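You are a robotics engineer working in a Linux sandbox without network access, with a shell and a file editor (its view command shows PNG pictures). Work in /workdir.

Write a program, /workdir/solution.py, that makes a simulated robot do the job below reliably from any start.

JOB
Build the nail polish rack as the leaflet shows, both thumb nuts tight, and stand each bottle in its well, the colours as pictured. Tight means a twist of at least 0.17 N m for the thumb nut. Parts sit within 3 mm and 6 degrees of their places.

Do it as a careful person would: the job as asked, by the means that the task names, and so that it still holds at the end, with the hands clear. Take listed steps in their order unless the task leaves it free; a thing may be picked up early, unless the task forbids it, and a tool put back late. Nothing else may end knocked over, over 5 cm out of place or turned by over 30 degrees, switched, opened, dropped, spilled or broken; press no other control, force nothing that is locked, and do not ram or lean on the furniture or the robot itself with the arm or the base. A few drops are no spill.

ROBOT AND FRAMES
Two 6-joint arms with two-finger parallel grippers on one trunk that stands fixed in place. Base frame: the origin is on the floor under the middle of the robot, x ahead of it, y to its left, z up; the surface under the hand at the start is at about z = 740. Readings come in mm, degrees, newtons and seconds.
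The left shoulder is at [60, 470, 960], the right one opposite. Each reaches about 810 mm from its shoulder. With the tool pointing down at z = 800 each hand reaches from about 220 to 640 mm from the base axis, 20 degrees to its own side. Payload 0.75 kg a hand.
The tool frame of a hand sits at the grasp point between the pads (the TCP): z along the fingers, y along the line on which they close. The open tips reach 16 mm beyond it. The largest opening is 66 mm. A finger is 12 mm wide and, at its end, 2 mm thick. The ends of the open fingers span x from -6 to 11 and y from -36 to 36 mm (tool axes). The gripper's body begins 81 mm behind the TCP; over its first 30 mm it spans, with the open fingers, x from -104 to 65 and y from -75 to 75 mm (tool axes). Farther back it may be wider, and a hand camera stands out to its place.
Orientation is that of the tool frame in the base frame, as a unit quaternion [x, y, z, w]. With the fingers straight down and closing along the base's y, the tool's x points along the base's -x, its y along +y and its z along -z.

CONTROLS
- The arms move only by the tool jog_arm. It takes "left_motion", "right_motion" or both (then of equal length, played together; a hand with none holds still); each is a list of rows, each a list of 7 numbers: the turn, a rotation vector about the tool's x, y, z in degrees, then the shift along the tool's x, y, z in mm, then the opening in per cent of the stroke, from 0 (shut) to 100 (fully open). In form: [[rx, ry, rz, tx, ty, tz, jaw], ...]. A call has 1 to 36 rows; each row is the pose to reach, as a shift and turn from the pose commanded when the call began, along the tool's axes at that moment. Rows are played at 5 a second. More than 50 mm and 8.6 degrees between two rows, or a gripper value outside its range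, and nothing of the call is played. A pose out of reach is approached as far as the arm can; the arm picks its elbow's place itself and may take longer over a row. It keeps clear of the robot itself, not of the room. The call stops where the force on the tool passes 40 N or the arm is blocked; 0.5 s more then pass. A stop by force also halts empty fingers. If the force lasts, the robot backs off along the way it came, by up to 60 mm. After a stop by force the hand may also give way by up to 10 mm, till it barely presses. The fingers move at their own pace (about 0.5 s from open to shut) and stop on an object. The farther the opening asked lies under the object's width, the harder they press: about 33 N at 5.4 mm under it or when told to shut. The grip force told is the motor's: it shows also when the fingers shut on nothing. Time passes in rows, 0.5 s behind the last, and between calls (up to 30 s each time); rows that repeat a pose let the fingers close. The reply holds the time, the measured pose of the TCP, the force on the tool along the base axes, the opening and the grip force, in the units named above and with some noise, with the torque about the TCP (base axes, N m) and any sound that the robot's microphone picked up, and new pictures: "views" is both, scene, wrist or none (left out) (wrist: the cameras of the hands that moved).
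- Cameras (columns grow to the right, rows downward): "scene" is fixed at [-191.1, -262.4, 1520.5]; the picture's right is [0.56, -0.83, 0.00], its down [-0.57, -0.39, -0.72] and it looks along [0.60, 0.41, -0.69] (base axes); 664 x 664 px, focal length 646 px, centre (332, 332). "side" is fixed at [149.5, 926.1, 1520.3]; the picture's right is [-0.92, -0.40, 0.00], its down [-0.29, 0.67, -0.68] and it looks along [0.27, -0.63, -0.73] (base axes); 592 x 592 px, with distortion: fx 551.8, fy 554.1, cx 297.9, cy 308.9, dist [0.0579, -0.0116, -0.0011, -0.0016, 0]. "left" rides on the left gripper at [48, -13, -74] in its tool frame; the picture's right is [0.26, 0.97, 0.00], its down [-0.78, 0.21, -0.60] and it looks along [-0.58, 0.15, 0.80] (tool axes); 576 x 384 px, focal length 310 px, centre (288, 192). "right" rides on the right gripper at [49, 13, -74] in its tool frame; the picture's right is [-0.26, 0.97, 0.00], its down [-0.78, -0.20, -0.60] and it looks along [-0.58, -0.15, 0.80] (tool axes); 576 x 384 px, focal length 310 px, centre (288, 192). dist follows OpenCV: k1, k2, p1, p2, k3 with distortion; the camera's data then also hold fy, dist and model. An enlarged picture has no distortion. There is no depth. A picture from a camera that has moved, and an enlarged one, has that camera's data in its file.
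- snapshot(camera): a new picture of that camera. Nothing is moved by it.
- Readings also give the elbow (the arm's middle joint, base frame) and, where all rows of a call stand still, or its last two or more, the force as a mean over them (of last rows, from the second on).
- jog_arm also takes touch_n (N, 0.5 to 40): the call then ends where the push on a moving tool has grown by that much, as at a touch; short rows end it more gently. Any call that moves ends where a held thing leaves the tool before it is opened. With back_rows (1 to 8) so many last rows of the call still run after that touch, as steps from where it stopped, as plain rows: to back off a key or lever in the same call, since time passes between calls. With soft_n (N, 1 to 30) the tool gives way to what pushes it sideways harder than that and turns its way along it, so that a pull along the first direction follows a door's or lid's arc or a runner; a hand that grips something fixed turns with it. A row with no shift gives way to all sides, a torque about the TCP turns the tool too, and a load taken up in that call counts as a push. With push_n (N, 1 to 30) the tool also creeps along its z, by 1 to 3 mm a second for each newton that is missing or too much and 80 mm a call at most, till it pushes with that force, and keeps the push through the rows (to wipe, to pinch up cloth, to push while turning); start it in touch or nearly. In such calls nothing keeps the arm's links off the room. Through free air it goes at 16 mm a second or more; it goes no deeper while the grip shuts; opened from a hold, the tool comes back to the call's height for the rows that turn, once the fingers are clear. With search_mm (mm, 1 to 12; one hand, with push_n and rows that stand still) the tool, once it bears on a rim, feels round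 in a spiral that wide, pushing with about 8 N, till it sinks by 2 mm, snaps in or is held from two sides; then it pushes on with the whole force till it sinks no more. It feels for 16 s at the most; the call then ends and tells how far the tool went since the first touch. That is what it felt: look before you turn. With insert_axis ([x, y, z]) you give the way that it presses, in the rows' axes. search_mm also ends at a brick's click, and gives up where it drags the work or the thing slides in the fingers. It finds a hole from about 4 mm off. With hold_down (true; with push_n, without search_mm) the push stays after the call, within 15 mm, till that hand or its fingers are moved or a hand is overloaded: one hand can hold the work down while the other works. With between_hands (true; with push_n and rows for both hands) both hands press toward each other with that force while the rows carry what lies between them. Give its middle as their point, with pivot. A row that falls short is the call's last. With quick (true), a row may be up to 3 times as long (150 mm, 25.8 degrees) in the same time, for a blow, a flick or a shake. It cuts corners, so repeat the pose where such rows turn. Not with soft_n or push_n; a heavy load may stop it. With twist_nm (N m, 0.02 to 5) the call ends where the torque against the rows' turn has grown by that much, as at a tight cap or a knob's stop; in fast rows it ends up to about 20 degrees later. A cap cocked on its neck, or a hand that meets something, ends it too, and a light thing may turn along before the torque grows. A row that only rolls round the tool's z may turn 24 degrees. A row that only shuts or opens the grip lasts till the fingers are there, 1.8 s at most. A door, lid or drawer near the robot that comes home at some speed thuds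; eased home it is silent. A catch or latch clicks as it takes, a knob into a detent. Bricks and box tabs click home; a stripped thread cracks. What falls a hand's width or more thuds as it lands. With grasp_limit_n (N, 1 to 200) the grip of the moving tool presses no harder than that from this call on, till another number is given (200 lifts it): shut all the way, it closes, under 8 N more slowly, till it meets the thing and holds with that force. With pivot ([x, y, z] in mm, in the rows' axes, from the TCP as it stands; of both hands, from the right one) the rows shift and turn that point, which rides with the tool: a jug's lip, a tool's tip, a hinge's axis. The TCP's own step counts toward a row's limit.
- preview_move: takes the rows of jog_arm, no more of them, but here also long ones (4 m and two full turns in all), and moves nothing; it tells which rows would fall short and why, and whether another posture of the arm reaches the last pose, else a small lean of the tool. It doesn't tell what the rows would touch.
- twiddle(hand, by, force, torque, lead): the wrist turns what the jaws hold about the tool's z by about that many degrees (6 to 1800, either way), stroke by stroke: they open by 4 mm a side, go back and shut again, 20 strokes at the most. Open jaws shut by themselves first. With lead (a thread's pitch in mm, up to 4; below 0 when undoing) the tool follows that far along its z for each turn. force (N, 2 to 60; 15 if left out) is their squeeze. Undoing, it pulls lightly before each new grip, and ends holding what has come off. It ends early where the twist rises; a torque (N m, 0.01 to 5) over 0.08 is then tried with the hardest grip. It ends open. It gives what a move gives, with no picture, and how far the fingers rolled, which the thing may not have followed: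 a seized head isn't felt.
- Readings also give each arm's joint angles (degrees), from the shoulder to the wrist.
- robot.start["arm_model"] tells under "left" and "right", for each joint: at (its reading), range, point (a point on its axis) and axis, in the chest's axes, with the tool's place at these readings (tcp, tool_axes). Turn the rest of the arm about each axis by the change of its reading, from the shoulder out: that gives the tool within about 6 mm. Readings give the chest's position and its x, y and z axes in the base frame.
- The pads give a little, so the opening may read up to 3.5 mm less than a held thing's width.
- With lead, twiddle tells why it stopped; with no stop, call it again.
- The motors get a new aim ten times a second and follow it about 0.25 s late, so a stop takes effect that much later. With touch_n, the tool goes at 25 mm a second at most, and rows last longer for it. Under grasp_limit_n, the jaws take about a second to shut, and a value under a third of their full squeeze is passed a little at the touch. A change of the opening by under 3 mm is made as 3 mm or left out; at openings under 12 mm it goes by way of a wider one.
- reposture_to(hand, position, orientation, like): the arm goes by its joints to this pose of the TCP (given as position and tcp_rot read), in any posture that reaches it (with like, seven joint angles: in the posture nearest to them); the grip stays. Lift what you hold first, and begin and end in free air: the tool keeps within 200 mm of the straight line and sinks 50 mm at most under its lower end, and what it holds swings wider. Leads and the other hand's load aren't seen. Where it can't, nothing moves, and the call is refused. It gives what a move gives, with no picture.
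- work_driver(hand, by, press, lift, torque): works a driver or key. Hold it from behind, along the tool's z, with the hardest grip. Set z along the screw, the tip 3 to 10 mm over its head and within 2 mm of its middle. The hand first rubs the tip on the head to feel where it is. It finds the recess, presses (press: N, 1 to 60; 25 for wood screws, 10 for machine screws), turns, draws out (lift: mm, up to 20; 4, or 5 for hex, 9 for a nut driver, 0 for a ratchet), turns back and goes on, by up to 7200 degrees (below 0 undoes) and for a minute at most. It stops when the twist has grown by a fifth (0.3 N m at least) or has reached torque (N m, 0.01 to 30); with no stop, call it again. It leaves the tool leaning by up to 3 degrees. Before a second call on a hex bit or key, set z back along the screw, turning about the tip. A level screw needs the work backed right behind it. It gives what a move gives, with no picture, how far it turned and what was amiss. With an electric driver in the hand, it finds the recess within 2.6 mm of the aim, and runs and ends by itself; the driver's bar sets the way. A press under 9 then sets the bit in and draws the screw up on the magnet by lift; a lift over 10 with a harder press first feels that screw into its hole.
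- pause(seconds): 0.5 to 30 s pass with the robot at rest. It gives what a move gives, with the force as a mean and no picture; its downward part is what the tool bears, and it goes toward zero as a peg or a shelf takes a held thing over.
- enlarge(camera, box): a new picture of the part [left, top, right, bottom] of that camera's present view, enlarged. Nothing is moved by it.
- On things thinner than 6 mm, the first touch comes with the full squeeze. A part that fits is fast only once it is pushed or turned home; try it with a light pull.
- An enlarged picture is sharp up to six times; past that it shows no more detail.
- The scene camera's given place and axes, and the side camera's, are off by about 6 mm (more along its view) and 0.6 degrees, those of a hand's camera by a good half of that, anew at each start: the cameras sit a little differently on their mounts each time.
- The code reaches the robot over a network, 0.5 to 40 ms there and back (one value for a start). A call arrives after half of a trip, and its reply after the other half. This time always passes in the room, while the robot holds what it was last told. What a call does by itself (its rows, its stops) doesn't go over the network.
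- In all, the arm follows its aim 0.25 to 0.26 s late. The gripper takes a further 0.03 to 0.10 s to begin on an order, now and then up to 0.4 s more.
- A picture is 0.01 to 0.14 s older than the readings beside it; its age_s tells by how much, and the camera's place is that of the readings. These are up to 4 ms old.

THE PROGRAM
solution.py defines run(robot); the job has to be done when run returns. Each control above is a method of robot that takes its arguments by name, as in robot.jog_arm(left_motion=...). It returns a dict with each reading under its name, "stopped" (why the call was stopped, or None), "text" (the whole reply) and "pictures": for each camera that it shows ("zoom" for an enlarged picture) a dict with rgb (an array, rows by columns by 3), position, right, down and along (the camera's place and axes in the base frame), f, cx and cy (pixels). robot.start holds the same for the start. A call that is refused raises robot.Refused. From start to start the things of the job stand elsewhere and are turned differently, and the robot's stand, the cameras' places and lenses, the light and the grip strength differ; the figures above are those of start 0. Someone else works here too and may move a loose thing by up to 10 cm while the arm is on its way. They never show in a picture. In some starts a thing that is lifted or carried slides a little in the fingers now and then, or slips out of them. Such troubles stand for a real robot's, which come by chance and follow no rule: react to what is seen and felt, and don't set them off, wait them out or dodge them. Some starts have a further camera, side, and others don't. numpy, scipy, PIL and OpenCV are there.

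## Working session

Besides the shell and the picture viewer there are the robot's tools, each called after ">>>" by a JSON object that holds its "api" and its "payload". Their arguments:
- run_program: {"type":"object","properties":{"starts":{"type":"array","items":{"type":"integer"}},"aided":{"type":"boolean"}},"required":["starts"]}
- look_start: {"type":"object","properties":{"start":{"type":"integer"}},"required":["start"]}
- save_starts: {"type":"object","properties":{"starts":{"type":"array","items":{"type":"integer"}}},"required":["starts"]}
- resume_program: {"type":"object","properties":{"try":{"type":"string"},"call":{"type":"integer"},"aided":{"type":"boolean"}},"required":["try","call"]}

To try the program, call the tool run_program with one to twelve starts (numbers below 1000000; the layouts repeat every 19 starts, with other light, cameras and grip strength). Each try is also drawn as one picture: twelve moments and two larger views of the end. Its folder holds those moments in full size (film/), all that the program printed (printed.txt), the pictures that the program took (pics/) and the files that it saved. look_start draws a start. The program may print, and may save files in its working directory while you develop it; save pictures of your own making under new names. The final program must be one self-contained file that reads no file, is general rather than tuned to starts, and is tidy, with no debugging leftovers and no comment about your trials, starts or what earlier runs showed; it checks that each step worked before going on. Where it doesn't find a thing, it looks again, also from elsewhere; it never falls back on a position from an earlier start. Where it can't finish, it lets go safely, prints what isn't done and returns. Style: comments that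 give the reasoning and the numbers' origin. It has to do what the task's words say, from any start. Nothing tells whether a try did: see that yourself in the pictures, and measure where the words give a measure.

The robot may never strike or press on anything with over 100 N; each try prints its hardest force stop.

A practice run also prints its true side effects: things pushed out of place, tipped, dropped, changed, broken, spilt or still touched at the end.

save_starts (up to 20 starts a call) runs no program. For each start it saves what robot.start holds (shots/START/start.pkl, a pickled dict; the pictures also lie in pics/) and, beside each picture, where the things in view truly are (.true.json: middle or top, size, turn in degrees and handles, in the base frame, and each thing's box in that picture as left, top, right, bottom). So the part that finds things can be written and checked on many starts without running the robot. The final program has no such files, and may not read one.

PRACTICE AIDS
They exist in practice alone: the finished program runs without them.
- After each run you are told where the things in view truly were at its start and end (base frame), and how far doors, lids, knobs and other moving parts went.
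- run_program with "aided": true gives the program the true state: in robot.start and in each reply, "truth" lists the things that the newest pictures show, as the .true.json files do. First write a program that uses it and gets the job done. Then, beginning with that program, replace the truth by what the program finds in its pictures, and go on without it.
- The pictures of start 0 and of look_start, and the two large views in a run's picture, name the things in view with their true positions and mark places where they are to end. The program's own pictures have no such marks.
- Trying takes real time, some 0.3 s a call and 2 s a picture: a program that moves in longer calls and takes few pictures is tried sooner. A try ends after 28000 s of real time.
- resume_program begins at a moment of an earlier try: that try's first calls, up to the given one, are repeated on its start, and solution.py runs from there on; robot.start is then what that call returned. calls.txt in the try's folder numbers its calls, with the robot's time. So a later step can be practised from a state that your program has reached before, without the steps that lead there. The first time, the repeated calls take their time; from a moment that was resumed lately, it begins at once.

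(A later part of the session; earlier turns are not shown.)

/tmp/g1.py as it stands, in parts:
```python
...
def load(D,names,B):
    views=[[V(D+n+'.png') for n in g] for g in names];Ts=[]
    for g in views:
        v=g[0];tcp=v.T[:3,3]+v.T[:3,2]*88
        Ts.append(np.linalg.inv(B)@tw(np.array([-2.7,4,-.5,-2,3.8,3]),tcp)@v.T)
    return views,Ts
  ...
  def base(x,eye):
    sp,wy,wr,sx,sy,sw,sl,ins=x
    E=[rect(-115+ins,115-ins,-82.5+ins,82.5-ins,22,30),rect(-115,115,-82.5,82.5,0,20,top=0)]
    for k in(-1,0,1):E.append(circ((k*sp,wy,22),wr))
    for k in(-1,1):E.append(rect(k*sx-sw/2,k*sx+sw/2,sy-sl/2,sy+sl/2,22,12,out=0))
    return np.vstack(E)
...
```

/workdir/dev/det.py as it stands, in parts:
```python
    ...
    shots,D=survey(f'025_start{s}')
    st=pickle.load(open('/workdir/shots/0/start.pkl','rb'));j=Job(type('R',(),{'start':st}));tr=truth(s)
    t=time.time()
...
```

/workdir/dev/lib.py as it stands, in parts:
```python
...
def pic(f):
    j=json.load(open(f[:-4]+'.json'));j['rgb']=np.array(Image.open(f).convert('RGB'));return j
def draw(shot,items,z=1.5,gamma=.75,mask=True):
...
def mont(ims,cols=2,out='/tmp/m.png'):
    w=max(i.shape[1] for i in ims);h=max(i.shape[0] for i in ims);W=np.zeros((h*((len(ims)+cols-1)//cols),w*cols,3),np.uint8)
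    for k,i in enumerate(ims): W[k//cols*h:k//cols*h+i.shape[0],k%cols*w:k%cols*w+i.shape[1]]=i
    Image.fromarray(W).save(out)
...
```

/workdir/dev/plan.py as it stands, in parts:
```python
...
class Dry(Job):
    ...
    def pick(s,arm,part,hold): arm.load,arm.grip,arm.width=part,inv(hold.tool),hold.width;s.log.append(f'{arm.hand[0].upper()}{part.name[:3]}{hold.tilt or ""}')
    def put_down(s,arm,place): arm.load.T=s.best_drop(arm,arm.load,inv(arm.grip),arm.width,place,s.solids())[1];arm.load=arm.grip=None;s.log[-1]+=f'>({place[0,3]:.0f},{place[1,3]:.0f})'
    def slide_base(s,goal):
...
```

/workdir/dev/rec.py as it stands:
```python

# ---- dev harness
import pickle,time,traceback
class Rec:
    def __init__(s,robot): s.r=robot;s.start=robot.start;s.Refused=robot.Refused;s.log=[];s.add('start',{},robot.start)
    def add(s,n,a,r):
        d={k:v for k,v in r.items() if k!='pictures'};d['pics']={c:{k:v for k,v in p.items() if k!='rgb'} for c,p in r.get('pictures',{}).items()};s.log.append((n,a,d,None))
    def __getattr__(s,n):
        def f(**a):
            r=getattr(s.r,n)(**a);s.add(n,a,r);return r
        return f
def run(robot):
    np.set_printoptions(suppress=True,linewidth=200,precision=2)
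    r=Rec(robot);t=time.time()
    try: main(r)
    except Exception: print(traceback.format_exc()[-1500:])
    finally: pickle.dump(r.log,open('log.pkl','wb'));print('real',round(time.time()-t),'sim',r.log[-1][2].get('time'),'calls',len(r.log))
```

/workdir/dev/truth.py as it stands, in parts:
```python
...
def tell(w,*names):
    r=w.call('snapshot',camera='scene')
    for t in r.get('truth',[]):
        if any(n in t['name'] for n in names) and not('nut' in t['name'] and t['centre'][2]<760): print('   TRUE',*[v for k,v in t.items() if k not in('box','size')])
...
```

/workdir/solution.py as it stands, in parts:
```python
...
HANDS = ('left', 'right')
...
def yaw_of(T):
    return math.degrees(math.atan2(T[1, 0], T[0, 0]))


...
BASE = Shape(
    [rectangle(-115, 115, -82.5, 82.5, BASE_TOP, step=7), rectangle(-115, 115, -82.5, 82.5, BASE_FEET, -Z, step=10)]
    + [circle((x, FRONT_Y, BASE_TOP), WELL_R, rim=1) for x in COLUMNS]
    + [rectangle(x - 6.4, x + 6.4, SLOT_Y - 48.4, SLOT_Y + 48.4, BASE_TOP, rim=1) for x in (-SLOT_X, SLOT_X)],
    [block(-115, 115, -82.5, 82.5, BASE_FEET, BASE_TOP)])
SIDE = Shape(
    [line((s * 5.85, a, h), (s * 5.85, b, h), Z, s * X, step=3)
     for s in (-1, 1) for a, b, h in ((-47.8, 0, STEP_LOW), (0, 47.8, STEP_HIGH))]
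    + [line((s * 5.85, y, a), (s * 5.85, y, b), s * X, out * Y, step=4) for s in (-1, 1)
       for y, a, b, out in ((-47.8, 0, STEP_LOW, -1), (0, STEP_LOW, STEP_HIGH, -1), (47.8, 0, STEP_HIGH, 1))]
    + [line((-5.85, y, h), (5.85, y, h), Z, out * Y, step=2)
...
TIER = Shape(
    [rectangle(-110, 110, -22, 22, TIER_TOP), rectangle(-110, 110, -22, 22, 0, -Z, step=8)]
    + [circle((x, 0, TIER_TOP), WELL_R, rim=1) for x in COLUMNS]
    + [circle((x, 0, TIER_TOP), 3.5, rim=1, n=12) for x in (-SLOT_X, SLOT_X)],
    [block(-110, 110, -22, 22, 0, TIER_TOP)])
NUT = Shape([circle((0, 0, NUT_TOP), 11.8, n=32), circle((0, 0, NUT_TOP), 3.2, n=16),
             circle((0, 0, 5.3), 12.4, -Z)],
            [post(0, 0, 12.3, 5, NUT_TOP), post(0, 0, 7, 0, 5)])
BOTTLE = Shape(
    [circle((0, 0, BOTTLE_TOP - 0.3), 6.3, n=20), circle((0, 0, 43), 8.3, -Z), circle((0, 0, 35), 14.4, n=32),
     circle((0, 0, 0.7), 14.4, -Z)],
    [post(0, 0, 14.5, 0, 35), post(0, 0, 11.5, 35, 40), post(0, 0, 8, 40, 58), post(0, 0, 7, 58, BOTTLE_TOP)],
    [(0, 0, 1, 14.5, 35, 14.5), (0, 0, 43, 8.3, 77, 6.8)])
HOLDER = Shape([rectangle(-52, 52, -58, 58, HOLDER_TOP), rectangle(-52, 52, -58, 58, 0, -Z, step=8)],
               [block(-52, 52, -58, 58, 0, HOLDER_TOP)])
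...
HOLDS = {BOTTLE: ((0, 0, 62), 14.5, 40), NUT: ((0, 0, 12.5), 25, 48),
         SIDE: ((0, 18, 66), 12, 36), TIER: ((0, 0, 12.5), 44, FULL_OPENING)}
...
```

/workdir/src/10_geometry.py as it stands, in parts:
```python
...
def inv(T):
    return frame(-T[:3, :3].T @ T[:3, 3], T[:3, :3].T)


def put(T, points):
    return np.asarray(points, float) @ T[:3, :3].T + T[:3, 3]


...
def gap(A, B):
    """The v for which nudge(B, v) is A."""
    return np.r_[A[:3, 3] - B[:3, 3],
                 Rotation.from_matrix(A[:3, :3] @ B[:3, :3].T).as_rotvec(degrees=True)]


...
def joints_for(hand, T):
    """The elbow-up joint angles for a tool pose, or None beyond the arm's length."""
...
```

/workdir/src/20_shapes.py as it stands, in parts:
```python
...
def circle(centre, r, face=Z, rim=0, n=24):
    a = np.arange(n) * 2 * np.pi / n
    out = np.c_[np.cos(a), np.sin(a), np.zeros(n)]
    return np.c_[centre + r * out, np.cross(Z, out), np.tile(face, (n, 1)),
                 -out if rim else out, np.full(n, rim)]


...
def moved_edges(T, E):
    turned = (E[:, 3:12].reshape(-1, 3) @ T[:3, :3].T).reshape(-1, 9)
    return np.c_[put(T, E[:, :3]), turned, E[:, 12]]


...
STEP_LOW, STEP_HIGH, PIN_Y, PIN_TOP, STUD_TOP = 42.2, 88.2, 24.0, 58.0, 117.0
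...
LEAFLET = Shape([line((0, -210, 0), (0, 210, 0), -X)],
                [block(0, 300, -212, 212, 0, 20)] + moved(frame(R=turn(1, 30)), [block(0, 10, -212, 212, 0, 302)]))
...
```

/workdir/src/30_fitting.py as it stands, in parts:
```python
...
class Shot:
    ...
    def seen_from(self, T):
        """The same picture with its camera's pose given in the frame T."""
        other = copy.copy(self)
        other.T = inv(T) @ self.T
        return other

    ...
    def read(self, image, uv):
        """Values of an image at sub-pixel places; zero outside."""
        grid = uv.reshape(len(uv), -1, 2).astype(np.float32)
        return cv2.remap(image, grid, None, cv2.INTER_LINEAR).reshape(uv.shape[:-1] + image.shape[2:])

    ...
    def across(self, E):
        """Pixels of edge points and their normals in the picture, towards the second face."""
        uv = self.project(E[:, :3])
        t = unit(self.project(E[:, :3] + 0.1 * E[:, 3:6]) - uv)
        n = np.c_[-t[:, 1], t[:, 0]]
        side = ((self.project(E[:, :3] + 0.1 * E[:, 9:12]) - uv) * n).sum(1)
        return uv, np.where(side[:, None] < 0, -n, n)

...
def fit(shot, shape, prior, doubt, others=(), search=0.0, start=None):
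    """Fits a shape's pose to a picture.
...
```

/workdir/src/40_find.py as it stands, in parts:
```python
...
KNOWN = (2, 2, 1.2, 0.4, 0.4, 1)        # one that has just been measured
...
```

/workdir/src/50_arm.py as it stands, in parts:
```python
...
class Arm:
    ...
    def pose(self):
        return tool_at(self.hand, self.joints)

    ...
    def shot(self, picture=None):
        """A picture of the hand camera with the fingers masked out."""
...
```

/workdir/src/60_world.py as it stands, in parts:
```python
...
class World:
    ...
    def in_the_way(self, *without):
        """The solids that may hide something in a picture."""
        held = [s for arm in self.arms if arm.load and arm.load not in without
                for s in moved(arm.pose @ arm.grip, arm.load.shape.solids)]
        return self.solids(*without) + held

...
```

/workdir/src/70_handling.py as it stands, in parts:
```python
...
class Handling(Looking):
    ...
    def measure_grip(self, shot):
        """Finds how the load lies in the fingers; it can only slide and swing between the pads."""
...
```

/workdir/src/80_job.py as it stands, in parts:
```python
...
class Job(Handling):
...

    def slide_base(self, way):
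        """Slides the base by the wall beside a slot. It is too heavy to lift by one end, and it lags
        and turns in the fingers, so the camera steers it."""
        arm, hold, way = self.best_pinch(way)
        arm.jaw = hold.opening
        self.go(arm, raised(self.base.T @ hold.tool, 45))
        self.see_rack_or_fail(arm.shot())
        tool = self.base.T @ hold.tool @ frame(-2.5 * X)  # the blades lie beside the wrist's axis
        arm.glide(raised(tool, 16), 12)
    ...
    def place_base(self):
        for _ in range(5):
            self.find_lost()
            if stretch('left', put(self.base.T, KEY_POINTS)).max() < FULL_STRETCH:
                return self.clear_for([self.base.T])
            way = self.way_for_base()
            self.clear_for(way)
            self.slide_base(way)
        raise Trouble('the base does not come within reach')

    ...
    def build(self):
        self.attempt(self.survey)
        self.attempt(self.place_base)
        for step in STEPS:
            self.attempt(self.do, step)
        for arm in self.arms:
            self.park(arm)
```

```bash
cd /workdir; mkdir -p dev/old; mv dev/e*.py dev/truth.py dev/old/ 2>/dev/null; cat > dev/state.py <<'EOF'

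SHAPES=[BASE,SIDE,TIER,NUT,BOTTLE,HOLDER,LEAFLET]
import io
def save_state(w,name):
    n=len(w.robot.log)-1+getattr(w,'call0',0)
    class P(pickle.Pickler):
        def persistent_id(s,o):
            if o is w: return('job',)
            if isinstance(o,Shape): return('shape',SHAPES.index(o))
            if isinstance(o,Thing): return('thing',w.things.index(o))
            if isinstance(o,Arm): return('arm',w.arms.index(o))
    f=open(name+'.pkl','wb');pickle.dump(n,f)
    P(f).dump(({k:v for k,v in w.__dict__.items() if k not in('robot','last')},[a.__dict__ for a in w.arms],[t.__dict__ for t in w.things]));f.close()
    return n
def load_state(cls,robot,f,live=True):
    if live: robot.start=robot.pause(seconds=.5)
    robot.start['pictures']={h:dict(position=(0,0,0),right=X,down=Y,along=Z) for h in HANDS}
    w=cls(robot);arms,things=w.arms,w.things
    class U(pickle.Unpickler):
        def persistent_load(s,p): return w if p[0]=='job' else {'shape':SHAPES,'thing':things,'arm':arms}[p[0]][p[1]]
    f=open('/workdir/runs/'+f+'.pkl','rb');n=pickle.load(f);d,a,t=U(f).load();w.__dict__.update(d);w.call0=n
    for o,x in zip(arms+things,a+t): o.__dict__.update(x)
    return w
EOF
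cat > dev/full.py <<'EOF'

class Dev(Job):
    def say(s,*a): print(f"[{len(s.robot.log)-1+getattr(s,'call0',0)}c {s.last['time']:.0f}s]",*a)
    def attempt(s,action,*a):
        k=next((i for i,st in enumerate(STEPS) if a and st is a[0]),action.__name__)
        save_state(s,f's_{k}');s.say('====',k,a[0].name if a else '')
        r=Job.attempt(s,action,*a)
        if k=='survey': s.say('lost',[t.name for t in s.things if t.lost],*[a.offsets for a in s.arms])
        return r
    def call(s,name,**a):
        r=Job.call(s,name,**a)
        if name=='snapshot':
            s.npic=getattr(s,'npic',0)+1
            if s.sightings and a['camera'] in HANDS:
                arm=s.arms[HANDS.index(a['camera'])]
                pickle.dump(dict(call=len(s.robot.log)-1+getattr(s,'call0',0),hand=arm.hand,tool=arm.pose,mount=arm.mount,opening=arm.opening,load=s.things.index(arm.load) if arm.load else None,grip=arm.grip,
                  things=[(t.name,SHAPES.index(t.shape),t.T,t.lost,t.seat) for t in s.things],truth=r.get('truth'),by=[f.name for f in traceback.extract_stack()[-5:-2]]),open('shots.pkl','ab'))
        if r.get('sounds') or 'thud' in r.get('text',''): s.say('SOUND',r['text'][-200:])
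        return r
    def pick(s,arm,part,hold): s.say('pick',arm.hand,part.name,hold.tilt,part.T[:2,3]);Job.pick(s,arm,part,hold)
    def put_down(s,arm,place): s.say('put_down',arm.hand,place[:2,3]);Job.put_down(s,arm,place)
    def slide_base(s,way): s.say('slide_base',s.base.T[:2,3],round(yaw_of(s.base.T)),'->',way[-1][:2,3],round(yaw_of(way[-1])));Job.slide_base(s,way);s.say('slid',s.base.T[:2,3],round(yaw_of(s.base.T)),s.base.lost)
    def find_lost(s):
        l=[t.name for t in s.things if t.lost]
        if l: s.say('find_lost',l)
        Job.find_lost(s)
def main(robot): Dev(robot).build()
EOF
cat > dev/b.sh <<'EOF'
#!/bin/bash
cd /workdir; cat src/*.py dev/rec.py dev/state.py dev/full.py "$@" > solution.py; python3 -m py_compile solution.py
EOF
dev/b.sh; python3 - <<'EOF'
import pickle
log=pickle.load(open('/workdir/runs/025_start41/log.pkl','rb'))
for n,a,d,_ in log[3:5]:
    print(n,list(d.keys()));print(d['text'][:900])
EOF
```

```text
jog_arm ['stopped', 'text', 'time', 'left_position', 'left_tcp_rot', 'left_contact_force', 'left_mean force', 'left_ft_torque', 'left_opening', 'left_gripper_force', 'left_joint angles', 'left_elbow', 'right_position', 'right_tcp_rot', 'right_contact_force', 'right_mean force', 'right_ft_torque', 'right_opening', 'right_gripper_force', 'right_joint angles', 'right_elbow', "right joints allow a turn about the tool's z of", 'chest position', 'chest axes', 'truth', 'pics']
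time: 5.1
left_position: [405.9, 310.0, 999.2]
left_tcp_rot: [0.0, 1.0, 0.002, -0.004]
left_contact_force: [1.3, 0.0, -0.3]
left_mean force: [0.97, -0.72, -0.02]
left_ft_torque: [0.02, 0.02, 0.03]
left_opening: 66.1
left_gripper_force: 0.1
left_joint angles: [24.8, 5.5, 0.0, 94.9, -0.1, 80.2, 24.8]
left_elbow: [140.0, 433.0, 1253.1]
right_position: [247.0, -200.1, 1030.1]
right_tcp_rot: [-0.45, 0.866, -0.1, -0.192]
right_contact_force: [3.1, 5.4, 1.0]
right_mean force: [3.34, 4.48, 0.73]
right_ft_torque: [0.07, -0.04, 0.01]
right_opening: 66.1
right_gripper_force: 0.0
right_joint angles: [55.2, 10.8, 0.0, 85.4, 0.1, 108.8, 0.3]
right_elbow: [124.9, -376.1, 1244.2]
right joints allow a turn about the tool's z of: [170.0, -170.0]
chest position: [-0.1, 0.0, 959.7]
chest axes: [[1.0, 0.0, 0.0], [0.0, 1.0, 0.0], [0.0, 0.0, 1.0]]
snapshot ['stopped', 'text', 'taken', 'truth', 'pics']
taken
```

>>> {"api": "run_program", "payload": {"starts": [38,41,42], "aided": true}}

```text
start 38: the program ran to its end; ended at 232 s after 90 calls; force stops 0; side effects: rack cheek0 is still touched; picture: runs/026_start38/film.png
truly, at the start (base frame, mm): rack base middle [346.0, 21.0, 751.0], turned 7.0 degrees; stepped rack side middle [362.0, 339.0, 804.0], turned -107.0 degrees; rack tier middle [432.0, 644.0, 749.0], turned 16.0 degrees; stepped rack side middle [342.0, 276.0, 804.0], turned -107.0 degrees; rack tier middle [461.0, 505.0, 749.0], turned -166.0 degrees; red nail polish middle [476.0, -173.0, 779.0], turned -106.0 degrees; pink nail polish middle [378.0, -121.0, 779.0], turned 0.0 degrees; white nail polish middle [237.0, 217.0, 779.0], turned 38.0 degrees; orange nail polish middle [336.0, -194.0, 779.0], turned 9.0 degrees; yellow nail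 polish middle [431.0, -241.0, 779.0], turned 22.0 degrees; green nail polish middle [595.0, -162.0, 779.0], turned 95.0 degrees; blue nail polish middle [458.0, -118.0, 779.0], turned 22.0 degrees; purple nail polish middle [538.0, -57.0, 779.0], turned 121.0 degrees; black nail polish middle [587.0, 47.0, 779.0], turned -43.0 degrees; thumb nut middle [398.0, 159.0, 746.0], turned 147.0 degrees; thumb nut middle [350.0, 159.0, 746.0], turned 74.0 degrees
truly, at the end (base frame, mm): rack base middle [346.0, 21.0, 751.0], turned 7.0 degrees; stepped rack side middle [251.0, 32.0, 874.0], turned 6.0 degrees; rack tier middle [432.0, 644.0, 749.0], turned 16.0 degrees; stepped rack side middle [342.0, 276.0, 804.0], turned -107.0 degrees; rack tier middle [461.0, 505.0, 749.0], turned -166.0 degrees; red nail polish middle [476.0, -173.0, 779.0], turned -106.0 degrees; pink nail polish middle [378.0, -121.0, 779.0], turned 0.0 degrees; white nail polish middle [237.0, 217.0, 779.0], turned 38.0 degrees; orange nail polish middle [336.0, -194.0, 779.0], turned 9.0 degrees; yellow nail polish middle [431.0, -241.0, 779.0], turned 22.0 degrees; green nail polish middle [595.0, -162.0, 779.0], turned 95.0 degrees; blue nail polish middle [458.0, -118.0, 779.0], turned 22.0 degrees; purple nail polish middle [538.0, -57.0, 779.0], turned 121.0 degrees; black nail polish middle [587.0, 47.0, 779.0], turned -43.0 degrees; thumb nut middle [398.0, 159.0, 746.0], turned 147.0 degrees; thumb nut middle [350.0, 159.0, 746.0], turned 74.0 degrees
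[0c 0s] ==== survey 
[45c 76s] lost [] [-0.93 -0.46  0.32  1.67  0.59 -1.46] [-0.23 -0.51  0.43  0.84 -0.85  2.3 ]
[45c 76s] ==== place_base 
[45c 76s] ==== 0 side
[45c 76s] pick left side 0 [361.34 339.85]
109 s: the rack is not where it was
[55c 111s] find_lost ['base']
133 s: the rack is not where it was
[62c 135s] find_lost ['base']
157 s: the rack is not where it was
[69c 160s] find_lost ['base']
181 s: the rack is not where it was
[76c 184s] find_lost ['base']
206 s: the rack is not where it was
[83c 208s] find_lost ['base']
229 s: the rack is not where it was
Traceback (most recent call last):
  File "solution.py", line 1810, in run
    try: main(r)
         ~~~~^^^
  File "solution.py", line 1862, in main
    def main(robot): Dev(robot).build()
                     ~~~~~~~~~~~~~~~~^^
  File "solution.py", line 1793, in build
    self.attempt(self.do, step)
    ~~~~~~~~~~~~^^^^^^^^^^^^^^^
  File "solution.py", line 1842, in attempt
    r=Job.attempt(s,action,*a)
  File "solution.py", line 1787, in attempt
    raise Trouble('too many tries')
<run_path>.Trouble: too many tries

real 292 sim 231.8 calls 91

start 41: the program ran to its end; ended at 403 s after 165 calls; force stops 0; side effects: rack cheek0 is still touched; picture: runs/026_start41/film.png
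truly, at the start (base frame, mm): rack base middle [517.0, 83.0, 751.0], turned 93.0 degrees; stepped rack side middle [441.0, 339.0, 804.0], turned -83.0 degrees; rack tier middle [624.0, 585.0, 749.0], turned -159.0 degrees; stepped rack side middle [449.0, 274.0, 804.0], turned -83.0 degrees; rack tier middle [529.0, 413.0, 749.0], turned 174.0 degrees; red nail polish middle [337.0, -265.0, 779.0], turned -57.0 degrees; pink nail polish middle [483.0, -253.0, 779.0], turned -7.0 degrees; white nail polish middle [463.0, -192.0, 779.0], turned 44.0 degrees; orange nail polish middle [685.0, -181.0, 779.0], turned 119.0 degrees; yellow nail polish middle [654.0, 185.0, 779.0], turned 143.0 degrees; green nail polish middle [557.0, -285.0, 779.0], turned -150.0 degrees; blue nail polish middle [308.0, -19.0, 779.0], turned -49.0 degrees; purple nail polish middle [461.0, -128.0, 779.0], turned -85.0 degrees; black nail polish middle [647.0, 124.0, 779.0], turned -12.0 degrees; thumb nut middle [377.0, 198.0, 746.0], turned 7.0 degrees; thumb nut middle [285.0, 319.0, 746.0], turned 159.0 degrees
truly, at the end (base frame, mm): rack base middle [345.0, 78.0, 751.0], turned 92.0 degrees; stepped rack side middle [327.0, -16.0, 885.0], turned 92.0 degrees; rack tier middle [624.0, 585.0, 749.0], turned -159.0 degrees; stepped rack side middle [449.0, 273.0, 804.0], turned -83.0 degrees; rack tier middle [529.0, 413.0, 749.0], turned 174.0 degrees; red nail polish middle [337.0, -265.0, 779.0], turned -57.0 degrees; pink nail polish middle [483.0, -253.0, 779.0], turned -7.0 degrees; white nail polish middle [463.0, -192.0, 779.0], turned 44.0 degrees; orange nail polish middle [685.0, -181.0, 779.0], turned 119.0 degrees; yellow nail polish middle [654.0, 185.0, 779.0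], turned 143.0 degrees; green nail polish middle [557.0, -285.0, 779.0], turned -150.0 degrees; blue nail polish middle [396.0, 567.0, 779.0], turned 26.0 degrees; purple nail polish middle [461.0, -128.0, 779.0], turned -85.0 degrees; black nail polish middle [647.0, 124.0, 779.0], turned -12.0 degrees; thumb nut middle [332.0, 256.0, 746.0], turned 5.0 degrees; thumb nut middle [285.0, 319.0, 746.0], turned 159.0 degrees
[0c 0s] ==== survey 
[45c 75s] lost [] [-0.02  0.03 -0.25  0.9  -0.44  2.59] [-0.82 -0.12  0.34  1.18  0.33 -3.05]
[45c 75s] ==== place_base 
[45c 75s] pick left blue bottle 0 [309.69 -19.51]
[52c 103s] put_down left [397.5 565. ]
[60c 120s] pick left thumb nut 0 [379.82 196.01]
[68c 132s] put_down left [335. 255.]
[75c 141s] slide_base [518.96  81.1 ] 92 -> [340.  80.] 92
slide [-139.94    7.2     3.87] [ 0.77  0.27 -0.11] 0.0 0.7547169811320755 40 13.3 [7.5, 6.7, -3.4]
slide [-91.18   6.82   3.98] [1.19 0.24 0.06] 1.5815734934896 0.8181818181818182 45 13.6 [6.9, 4.5, -2.7]
slide [-37.5    3.41   2.88] [1.64 0.25 0.3 ] 3.140929961404481 0.8771929824561403 50 13.9 [5.9, 3.0, -2.9]
slide [-8.57  3.62  0.99] [1.97 0.4  0.18] 3.778296495904584 0.9090909090909091 50 13.6 [5.7, 5.2, -3.3]
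slide [-6.79  3.38  0.67] [2.05 0.3  0.15] 2.489057445706379 0.6727272727272727 37 13.3 [-0.6, -10.9, 6.7]
[99c 184s] slid [346.81  76.96] 92 False
[99c 184s] ==== 0 side
[110c 207s] pick left side 0 [443.91 336.97]
225 s: the rack is not where it was
[120c 228s] find_lost ['base']
260 s: the rack is not where it was
[129c 262s] find_lost ['base']
295 s: the rack is not where it was
[138c 297s] find_lost ['base']
331 s: the rack is not where it was
[147c 333s] find_lost ['base']
366 s: the rack is not where it was
[156c 368s] find_lost ['base']
401 s: the rack is not where it was
Traceback (most recent call last):
  File "solution.py", line 1810, in run
    try: main(r)
         ~~~~^^^
  File "solution.py", line 1862, in main
    def main(robot): Dev(robot).build()
                     ~~~~~~~~~~~~~~~~^^
  File "solution.py", line 1793, in build
    self.attempt(self.do, step)
    ~~~~~~~~~~~~^^^^^^^^^^^^^^^
  File "solution.py", line 1842, in attempt
    r=Job.attempt(s,action,*a)
  File "solution.py", line 1787, in attempt
    raise Trouble('too many tries')
<run_path>.Trouble: too many tries

real 496 sim 403.1 calls 166

start 42: the program ran to its end; ended at 275 s after 134 calls; force stops 0; side effects: rack cheek0 is still touched; picture: runs/026_start42/film.png
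truly, at the start (base frame, mm): rack base middle [523.0, -9.0, 751.0], turned -67.0 degrees; stepped rack side middle [581.0, 346.0, 804.0], turned -103.0 degrees; rack tier middle [632.0, 426.0, 749.0], turned 178.0 degrees; stepped rack side middle [565.0, 282.0, 804.0], turned -103.0 degrees; rack tier middle [518.0, 635.0, 749.0], turned -84.0 degrees; red nail polish middle [335.0, -51.0, 779.0], turned -117.0 degrees; pink nail polish middle [249.0, -224.0, 779.0], turned 75.0 degrees; white nail polish middle [341.0, 264.0, 779.0], turned 50.0 degrees; orange nail polish middle [320.0, 69.0, 779.0], turned 140.0 degrees; yellow nail polish middle [530.0, -214.0, 779.0], turned -92.0 degrees; green nail polish middle [440.0, -207.0, 779.0], turned 2.0 degrees; blue nail polish middle [655.0, -192.0, 779.0], turned -70.0 degrees; purple nail polish middle [262.0, 97.0, 779.0], turned 79.0 degrees; black nail polish middle [446.0, -357.0, 779.0], turned 74.0 degrees; thumb nut middle [449.0, 548.0, 746.0], turned 21.0 degrees; thumb nut middle [244.0, 201.0, 746.0], turned -158.0 degrees
truly, at the end (base frame, mm): rack base middle [395.0, 192.0, 751.0], turned -68.0 degrees; stepped rack side middle [381.0, 287.0, 893.0], turned -67.0 degrees; rack tier middle [632.0, 426.0, 749.0], turned 178.0 degrees; stepped rack side middle [565.0, 282.0, 804.0], turned -103.0 degrees; rack tier middle [518.0, 635.0, 749.0], turned -84.0 degrees; red nail polish middle [335.0, -51.0, 779.0], turned -117.0 degrees; pink nail polish middle [249.0, -224.0, 779.0], turned 75.0 degrees; white nail polish middle [394.0, 385.0, 779.0], turned 65.0 degrees; orange nail polish middle [320.0, 69.0, 779.0], turned 140.0 degrees; yellow nail polish middle [530.0, -214.0, 779.0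], turned -92.0 degrees; green nail polish middle [440.0, -207.0, 779.0], turned 2.0 degrees; blue nail polish middle [655.0, -192.0, 779.0], turned -70.0 degrees; purple nail polish middle [262.0, 97.0, 779.0], turned 79.0 degrees; black nail polish middle [446.0, -357.0, 779.0], turned 74.0 degrees; thumb nut middle [449.0, 548.0, 746.0], turned 21.0 degrees; thumb nut middle [244.0, 201.0, 746.0], turned -158.0 degrees
[0c 0s] ==== survey 
[45c 78s] lost [] [ 1.26  0.22 -0.04 -1.53 -2.52  1.25] [-1.22 -0.02  0.17  1.11  1.33  1.3 ]
[45c 78s] ==== place_base 
[45c 78s] pick left white bottle 0 [347.09 261.18]
[52c 104s] put_down left [400.  382.5]
[59c 115s] slide_base [524.59 -13.88] -68 -> [400. 190.] -68
slide [-97.24 164.66   0.37] [ 1.24 -1.82 -0.16] 0.0 0.8421052631578947 32 13.3 [6.0, -6.9, -3.8]
slide [-72.9  124.35   0.44] [ 1.35 -1.83 -0.31] 0.03202208506684201 0.8378378378378378 31 13.3 [4.8, -5.4, -3.2]
slide [-48.66  83.41   0.11] [ 1.41 -1.81 -0.68] 0.13811778150284226 0.8333333333333334 30 13.3 [5.1, -6.1, -3.0]
slide [-24.58  43.38   0.18] [ 1.48 -1.85 -0.88] 0.10456202665750425 0.8611111111111112 31 13.3 [3.7, -5.3, -4.5]
slide [-0.04  1.79  0.14] [ 1.54 -1.85 -1.31] 0.09184476251468254 0.8888888888888888 32 13.3 [4.4, -4.1, -3.2]
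[83c 154s] slid [400.17 188.47] -68 False
[83c 154s] ==== 0 side
[93c 172s] pick left side 0 [586.81 340.01]
187 s: the rack is not where it was
[103c 189s] find_lost ['base']
208 s: the rack is not where it was
[110c 210s] find_lost ['base']
229 s: the rack is not where it was
[117c 231s] find_lost ['base']
241 s: the rack is not where it was
[122c 243s] find_lost ['base']
261 s: the rack is not where it was
[129c 264s] find_lost ['base']
273 s: the rack is not where it was
Traceback (most recent call last):
  File "solution.py", line 1810, in run
    try: main(r)
         ~~~~^^^
  File "solution.py", line 1862, in main
    def main(robot): Dev(robot).build()
                     ~~~~~~~~~~~~~~~~^^
  File "solution.py", line 1793, in build
    self.attempt(self.do, step)
    ~~~~~~~~~~~~^^^^^^^^^^^^^^^
  File "solution.py", line 1842, in attempt
    r=Job.attempt(s,action,*a)
  File "solution.py", line 1787, in attempt
    raise Trouble('too many tries')
<run_path>.Trouble: too many tries

real 327 sim 275.5 calls 135
```

```bash
cd /workdir; cat >> dev/lib.py <<'EOF'
SHAPES=[BASE,SIDE,TIER,NUT,BOTTLE,HOLDER,LEAFLET]
def shots(run):
    run=glob.glob(f'/workdir/runs/{run}*')[0];f=open(run+'/shots.pkl','rb');out={}
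    while 1:
        try: d=pickle.load(f)
        except EOFError: break
        out[d['call']]=d
    log=pickle.load(open(run+'/log.pkl','rb'));files=sorted(glob.glob(run+'/pics/*.png'))
    for h in HANDS:
        fs=[x for x in files if x.endswith(h+'.png')];ds=[d for d in out.values() if d['hand']==h]
        for d,x in zip(ds[::-1],fs[::-1]): d['file']=x
    return out
def world(d):
    "a Job as it was at this picture, and the shot"
    st=pickle.load(open('/workdir/shots/0/start.pkl','rb'));j=Job(type('R',(),{'start':st}))
    for t,(n,s,T,lost,seat) in zip(j.things,d['things']): t.T,t.lost,t.seat=T,lost,seat
    arm=j.arms[HANDS.index(d['hand'])];arm.__class__=type('A',(Arm,),{'pose':d['tool'],'opening':d['opening'],'joints':joints_for(arm.hand,d['tool'])})
    arm.mount=d['mount'];arm.grip=d['grip'];arm.load=None if d['load'] is None else j.things[d['load']]
    return j,arm,arm.shot(pic(d['file']))
EOF
cat > /tmp/t.py <<'EOF'
exec(open('/workdir/dev/lib.py').read())
ims=[]
for run,c in(('026_start38',53),('026_start41',118),('026_start42',101)):
    S=shots(run);d=min(S.values(),key=lambda d:abs(d['call']-c));print(d['call'],d['by'],d['file'])
    j,a,s=world(d);j.measure_grip(s);o=j.in_the_way(j.base);f=fit(s,BASE,j.base.T,KNOWN,o,5);print(f.share,f.count,gap(f.T,j.base.T))
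    ims.append(draw(s,[(BASE,f.T,o),(SIDE,a.pose@a.grip)],1.3))
mont(ims)
EOF
python3 /tmp/t.py
```

```text
54 ['attempt', 'do', 'insert'] /workdir/runs/026_start38/pics/068_left.png
0.9047619047619048 19 [-0.35  0.51  0.11  0.01 -0.02  0.19]
119 ['attempt', 'do', 'insert'] /workdir/runs/026_start41/pics/145_left.png
0.96875 31 [-0.18  0.08  0.03  0.03  0.    0.12]
102 ['attempt', 'do', 'insert'] /workdir/runs/026_start42/pics/125_left.png
1.0 30 [ 0.21  0.07  0.04 -0.01 -0.01  0.06]
```

View /tmp/m.png

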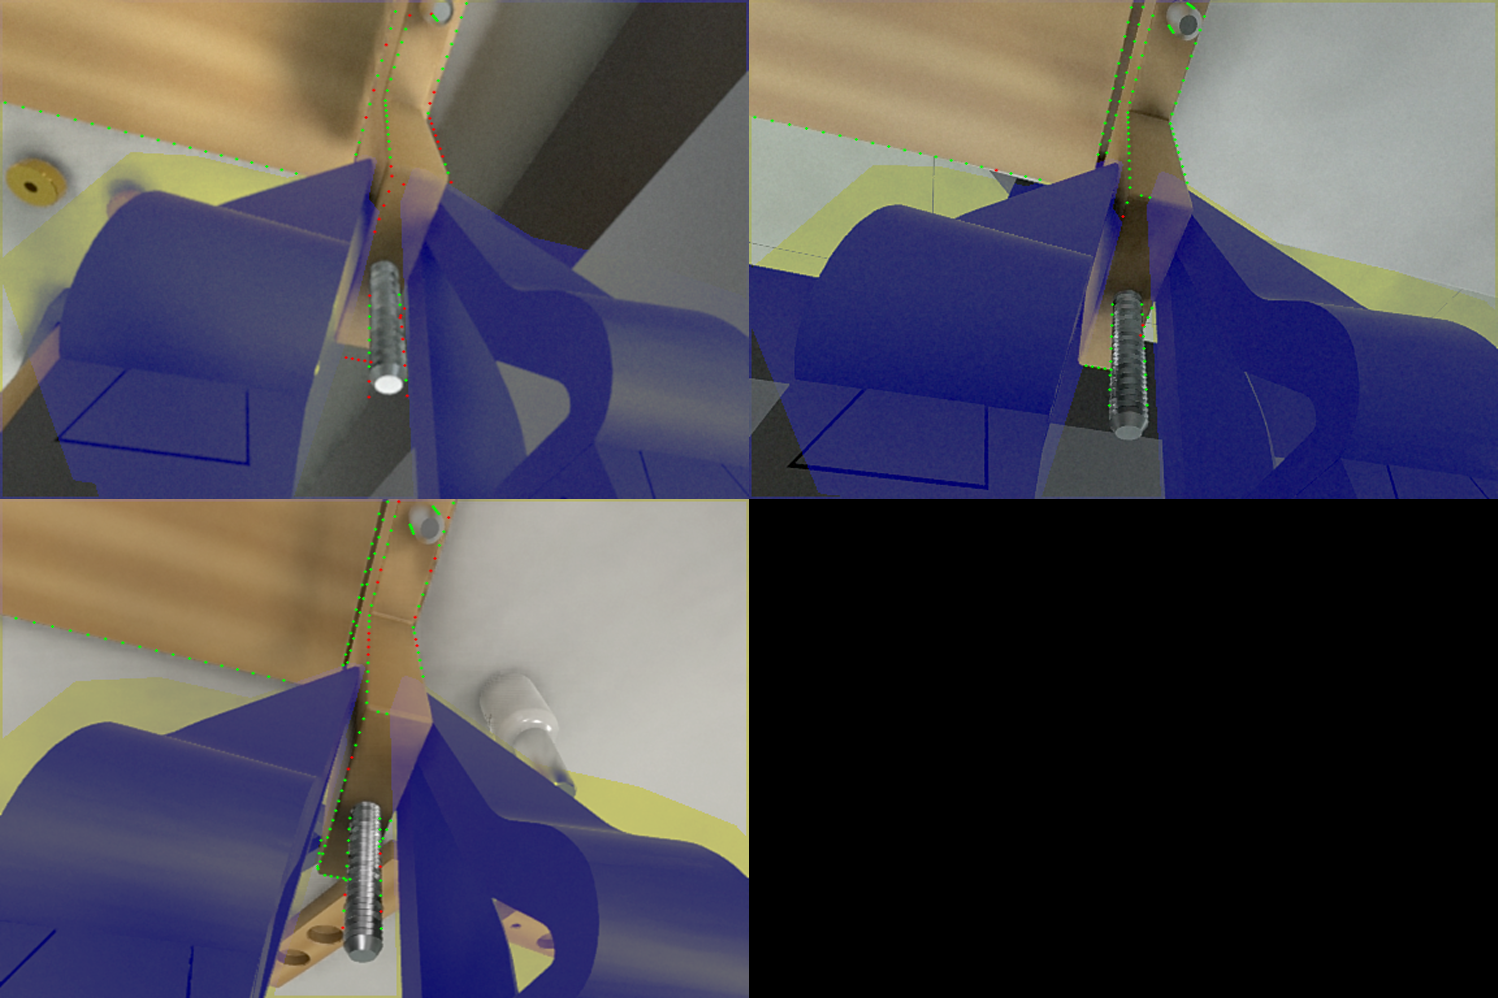

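```bash
cd /workdir; cat > /tmp/t.py <<'EOF'
exec(open('/workdir/dev/lib.py').read())
ims=[]
for run in('026_start38','026_start41','026_start42'):
  S=shots(run)
  for d in [d for d in S.values() if d['by'][-1]=='insert'][:3]:
    j,a,s=world(d);g0=a.grip;v=s.seen_from(s.tool)
    f=fit(v,SIDE,g0,(3,1,1.5,.8,3,.8),search=4)
    print(run,d['call'],d['opening'],round(f.share,2),f.count,gap(f.T,g0),gap(g0,inv(HOLDS[SIDE][0].tool))[:3])
    f2=fit(v,SIDE,g0,(3,2,3,2,3,2),search=4);print('      loose',round(f2.share,2),f2.count,gap(f2.T,g0))
    f3=fit(v,SIDE,g0,(3,2,3,2,3,2),start=f2.T);print('      loose',round(f3.share,2),f3.count,gap(f3.T,g0))
    if run.endswith('38') and len(ims)<2: ims+=[draw(s,[(SIDE,a.pose@T)],2.5,mask=False)[:,550:1000] for T in (g0,f.T,f3.T)]
mont(ims,3)
EOF
python3 /tmp/t.py
```

```text
026_start38 54 10.9 0.59 50 [ 2.14 -0.46 -1.1   0.77  1.11  0.69] [-0.41  0.08 -0.55]
      loose 0.59 50 [ 2.73 -0.6  -1.45  0.92  1.78  0.81]
      loose 0.6 51 [ 2.59 -0.61 -1.46  0.93  1.64  0.85]
026_start38 61 10.9 0.58 48 [-0.69  0.24  0.92 -0.36 -0.8  -0.6 ] [ 1.73 -0.38 -1.64]
      loose 0.56 46 [-0.64  0.26  0.94 -0.39 -0.78 -0.74]
      loose 0.56 46 [-0.59  0.26  0.88 -0.38 -0.76 -0.72]
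026_start38 68 10.9 0.64 56 [ 3.59 -1.3   0.12  0.3   1.66  0.21] [-3.09 -1.05  4.53]
      loose 0.64 56 [ 3.55 -1.33  0.2   0.34  1.65  0.26]
      loose 0.66 59 [ 1.34 -1.12  0.99  0.09 -0.34  0.88]
026_start41 119 11.0 0.97 88 [ 0.17 -0.3  -1.03  0.18 -0.06  0.02] [-1.34  0.06 -0.02]
      loose 0.96 86 [ 0.25 -0.31 -1.09  0.19 -0.03  0.01]
      loose 0.96 86 [ 0.25 -0.31 -1.08  0.19 -0.02  0.01]
026_start41 128 11.0 0.93 85 [-0.09  0.04 -0.03 -0.03 -0.02  0.06] [-1.17 -0.24 -1.05]
      loose 0.9 83 [-0.2   0.04  0.02 -0.04 -0.14  0.09]
      loose 0.93 86 [-0.14  0.04  0.   -0.03 -0.04  0.08]
026_start41 137 11.0 0.88 80 [-0.24 -0.1   0.05  0.08 -0.11  0.13] [-1.26 -0.2  -1.08]
      loose 0.89 80 [-0.23 -0.11  0.05  0.1  -0.11  0.15]
      loose 0.9 82 [-0.24 -0.12  0.04  0.1  -0.12  0.15]
026_start42 102 11.0 0.81 88 [ 0.7  -0.29  0.8   0.24  1.29  0.07] [-1.02 -0.37 -2.09]
      loose 0.82 89 [ 0.7  -0.3   0.83  0.25  1.29  0.06]
      loose 0.83 90 [ 0.7  -0.31  0.83  0.25  1.3   0.06]
026_start42 109 11.0 0.85 91 [ 0.12  0.15  0.07 -0.11  0.14  0.08] [-0.32 -0.65 -1.3 ]
      loose 0.85 92 [ 0.09  0.15  0.1  -0.1   0.11  0.07]
      loose 0.85 92 [ 0.09  0.15  0.09 -0.1   0.11  0.07]
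026_start42 116 11.0 0.87 94 [-0.09  0.21 -0.03 -0.17 -0.03  0.05] [-0.21 -0.5  -1.23]
      loose 0.86 93 [-0.12  0.21 -0.02 -0.16 -0.05  0.06]
      loose 0.86 93 [-0.09  0.22 -0.03 -0.17 -0.03  0.05]
```

View /tmp/m.png

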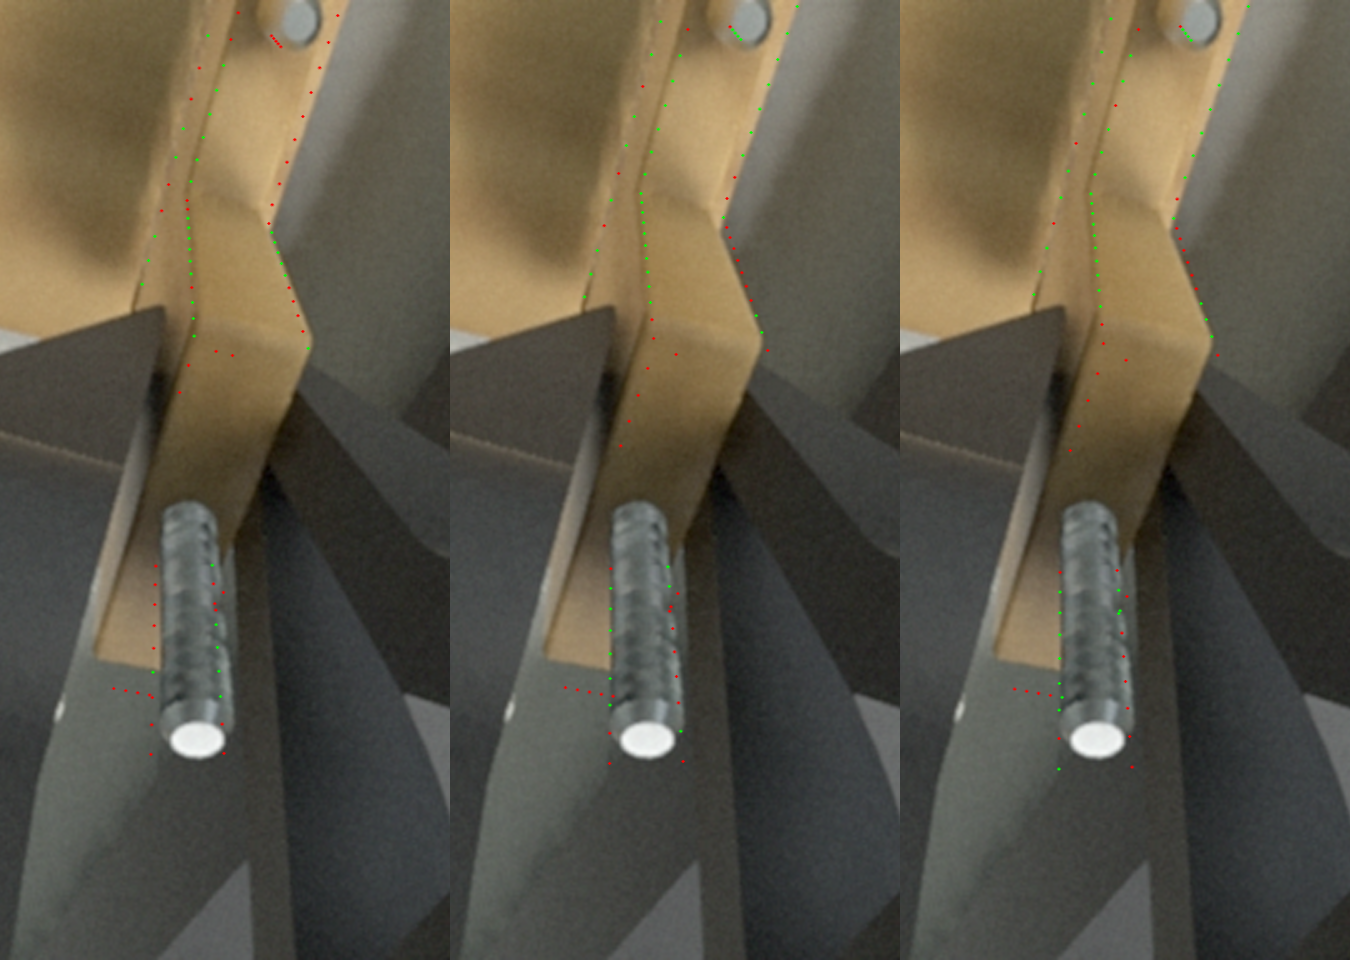

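```bash
cd /workdir; cat > /tmp/t.py <<'EOF'
exec(open('/workdir/dev/lib.py').read())
for run in('026_start41','026_start42'):
  S=shots(run)
  for d in [d for d in S.values() if d['by'][-1]=='insert'][:2]:
    j,a,s=world(d);g0=a.grip;v=s.seen_from(s.tool)
    f=fit(v,SIDE,g0,(3,1,1.5,.8,3,.8),search=4)
    for y,z0 in((PIN_Y,STUD_TOP),(-PIN_Y,PIN_TOP)):
        best=[]
        for r in np.arange(1.6,2.8,.1):
          for z in np.arange(z0-2.5,z0+2.5,.1):
            E=moved_edges(f.T,circle((0,y,z),r,n=16));uv,n=v.across(E)
            best.append((np.linalg.norm(v.read(v.fine,uv+n*.8)-v.read(v.fine,uv-n*.8),axis=1).clip(0,40).mean(),r,z))
        print(run,y,np.array(max(best)))
S=shots('026_start38')
for d in S.values():
    if d['load'] is not None:
        t=[t for t in d['truth'] if 'side' in t['name'] and t['centre'][2]>820]
        print(d['call'],d['by'][-1],d['opening'],[ (put(inv(d['tool']),x['centre']).round(1),x.get('tilt')) for x in t])
print(t)
EOF
python3 /tmp/t.py
```

```text
026_start41 24.0 [ 35.91   2.   117.5 ]
026_start41 -24.0 [38.5  1.7 58.7]
026_start41 24.0 [ 36.23   2.   117.4 ]
026_start41 -24.0 [38.45  1.7  58.6 ]
026_start42 24.0 [ 33.75   2.   117.2 ]
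026_start42 -24.0 [23.74  1.8  57.5 ]
026_start42 24.0 [ 35.08   2.   117.2 ]
026_start42 -24.0 [22.08  1.8  57.3 ]
54 insert 10.9 [(array([18.8,  0.8, 19. ]), 3)]
61 insert 10.9 [(array([18.7,  0.8, 19.3]), 4)]
68 insert 10.9 [(array([18.4,  0.4, 27.1]), 3)]
75 insert 10.9 [(array([17.7,  0.4, 27. ]), 5)]
82 insert 10.9 [(array([17.6,  0.3, 35.7]), 7)]
89 insert 10.9 [(array([16.8,  0.7, 38.2]), 8)]
[{'name': 'stepped rack side', 'centre': [251.0, 32.0, 827.0], 'size': [12.0, 96.0, 117.0], 'yaw': 7.0, 'tilt': 8, 'foot_top_z': [763.0, 892.0]}]
```

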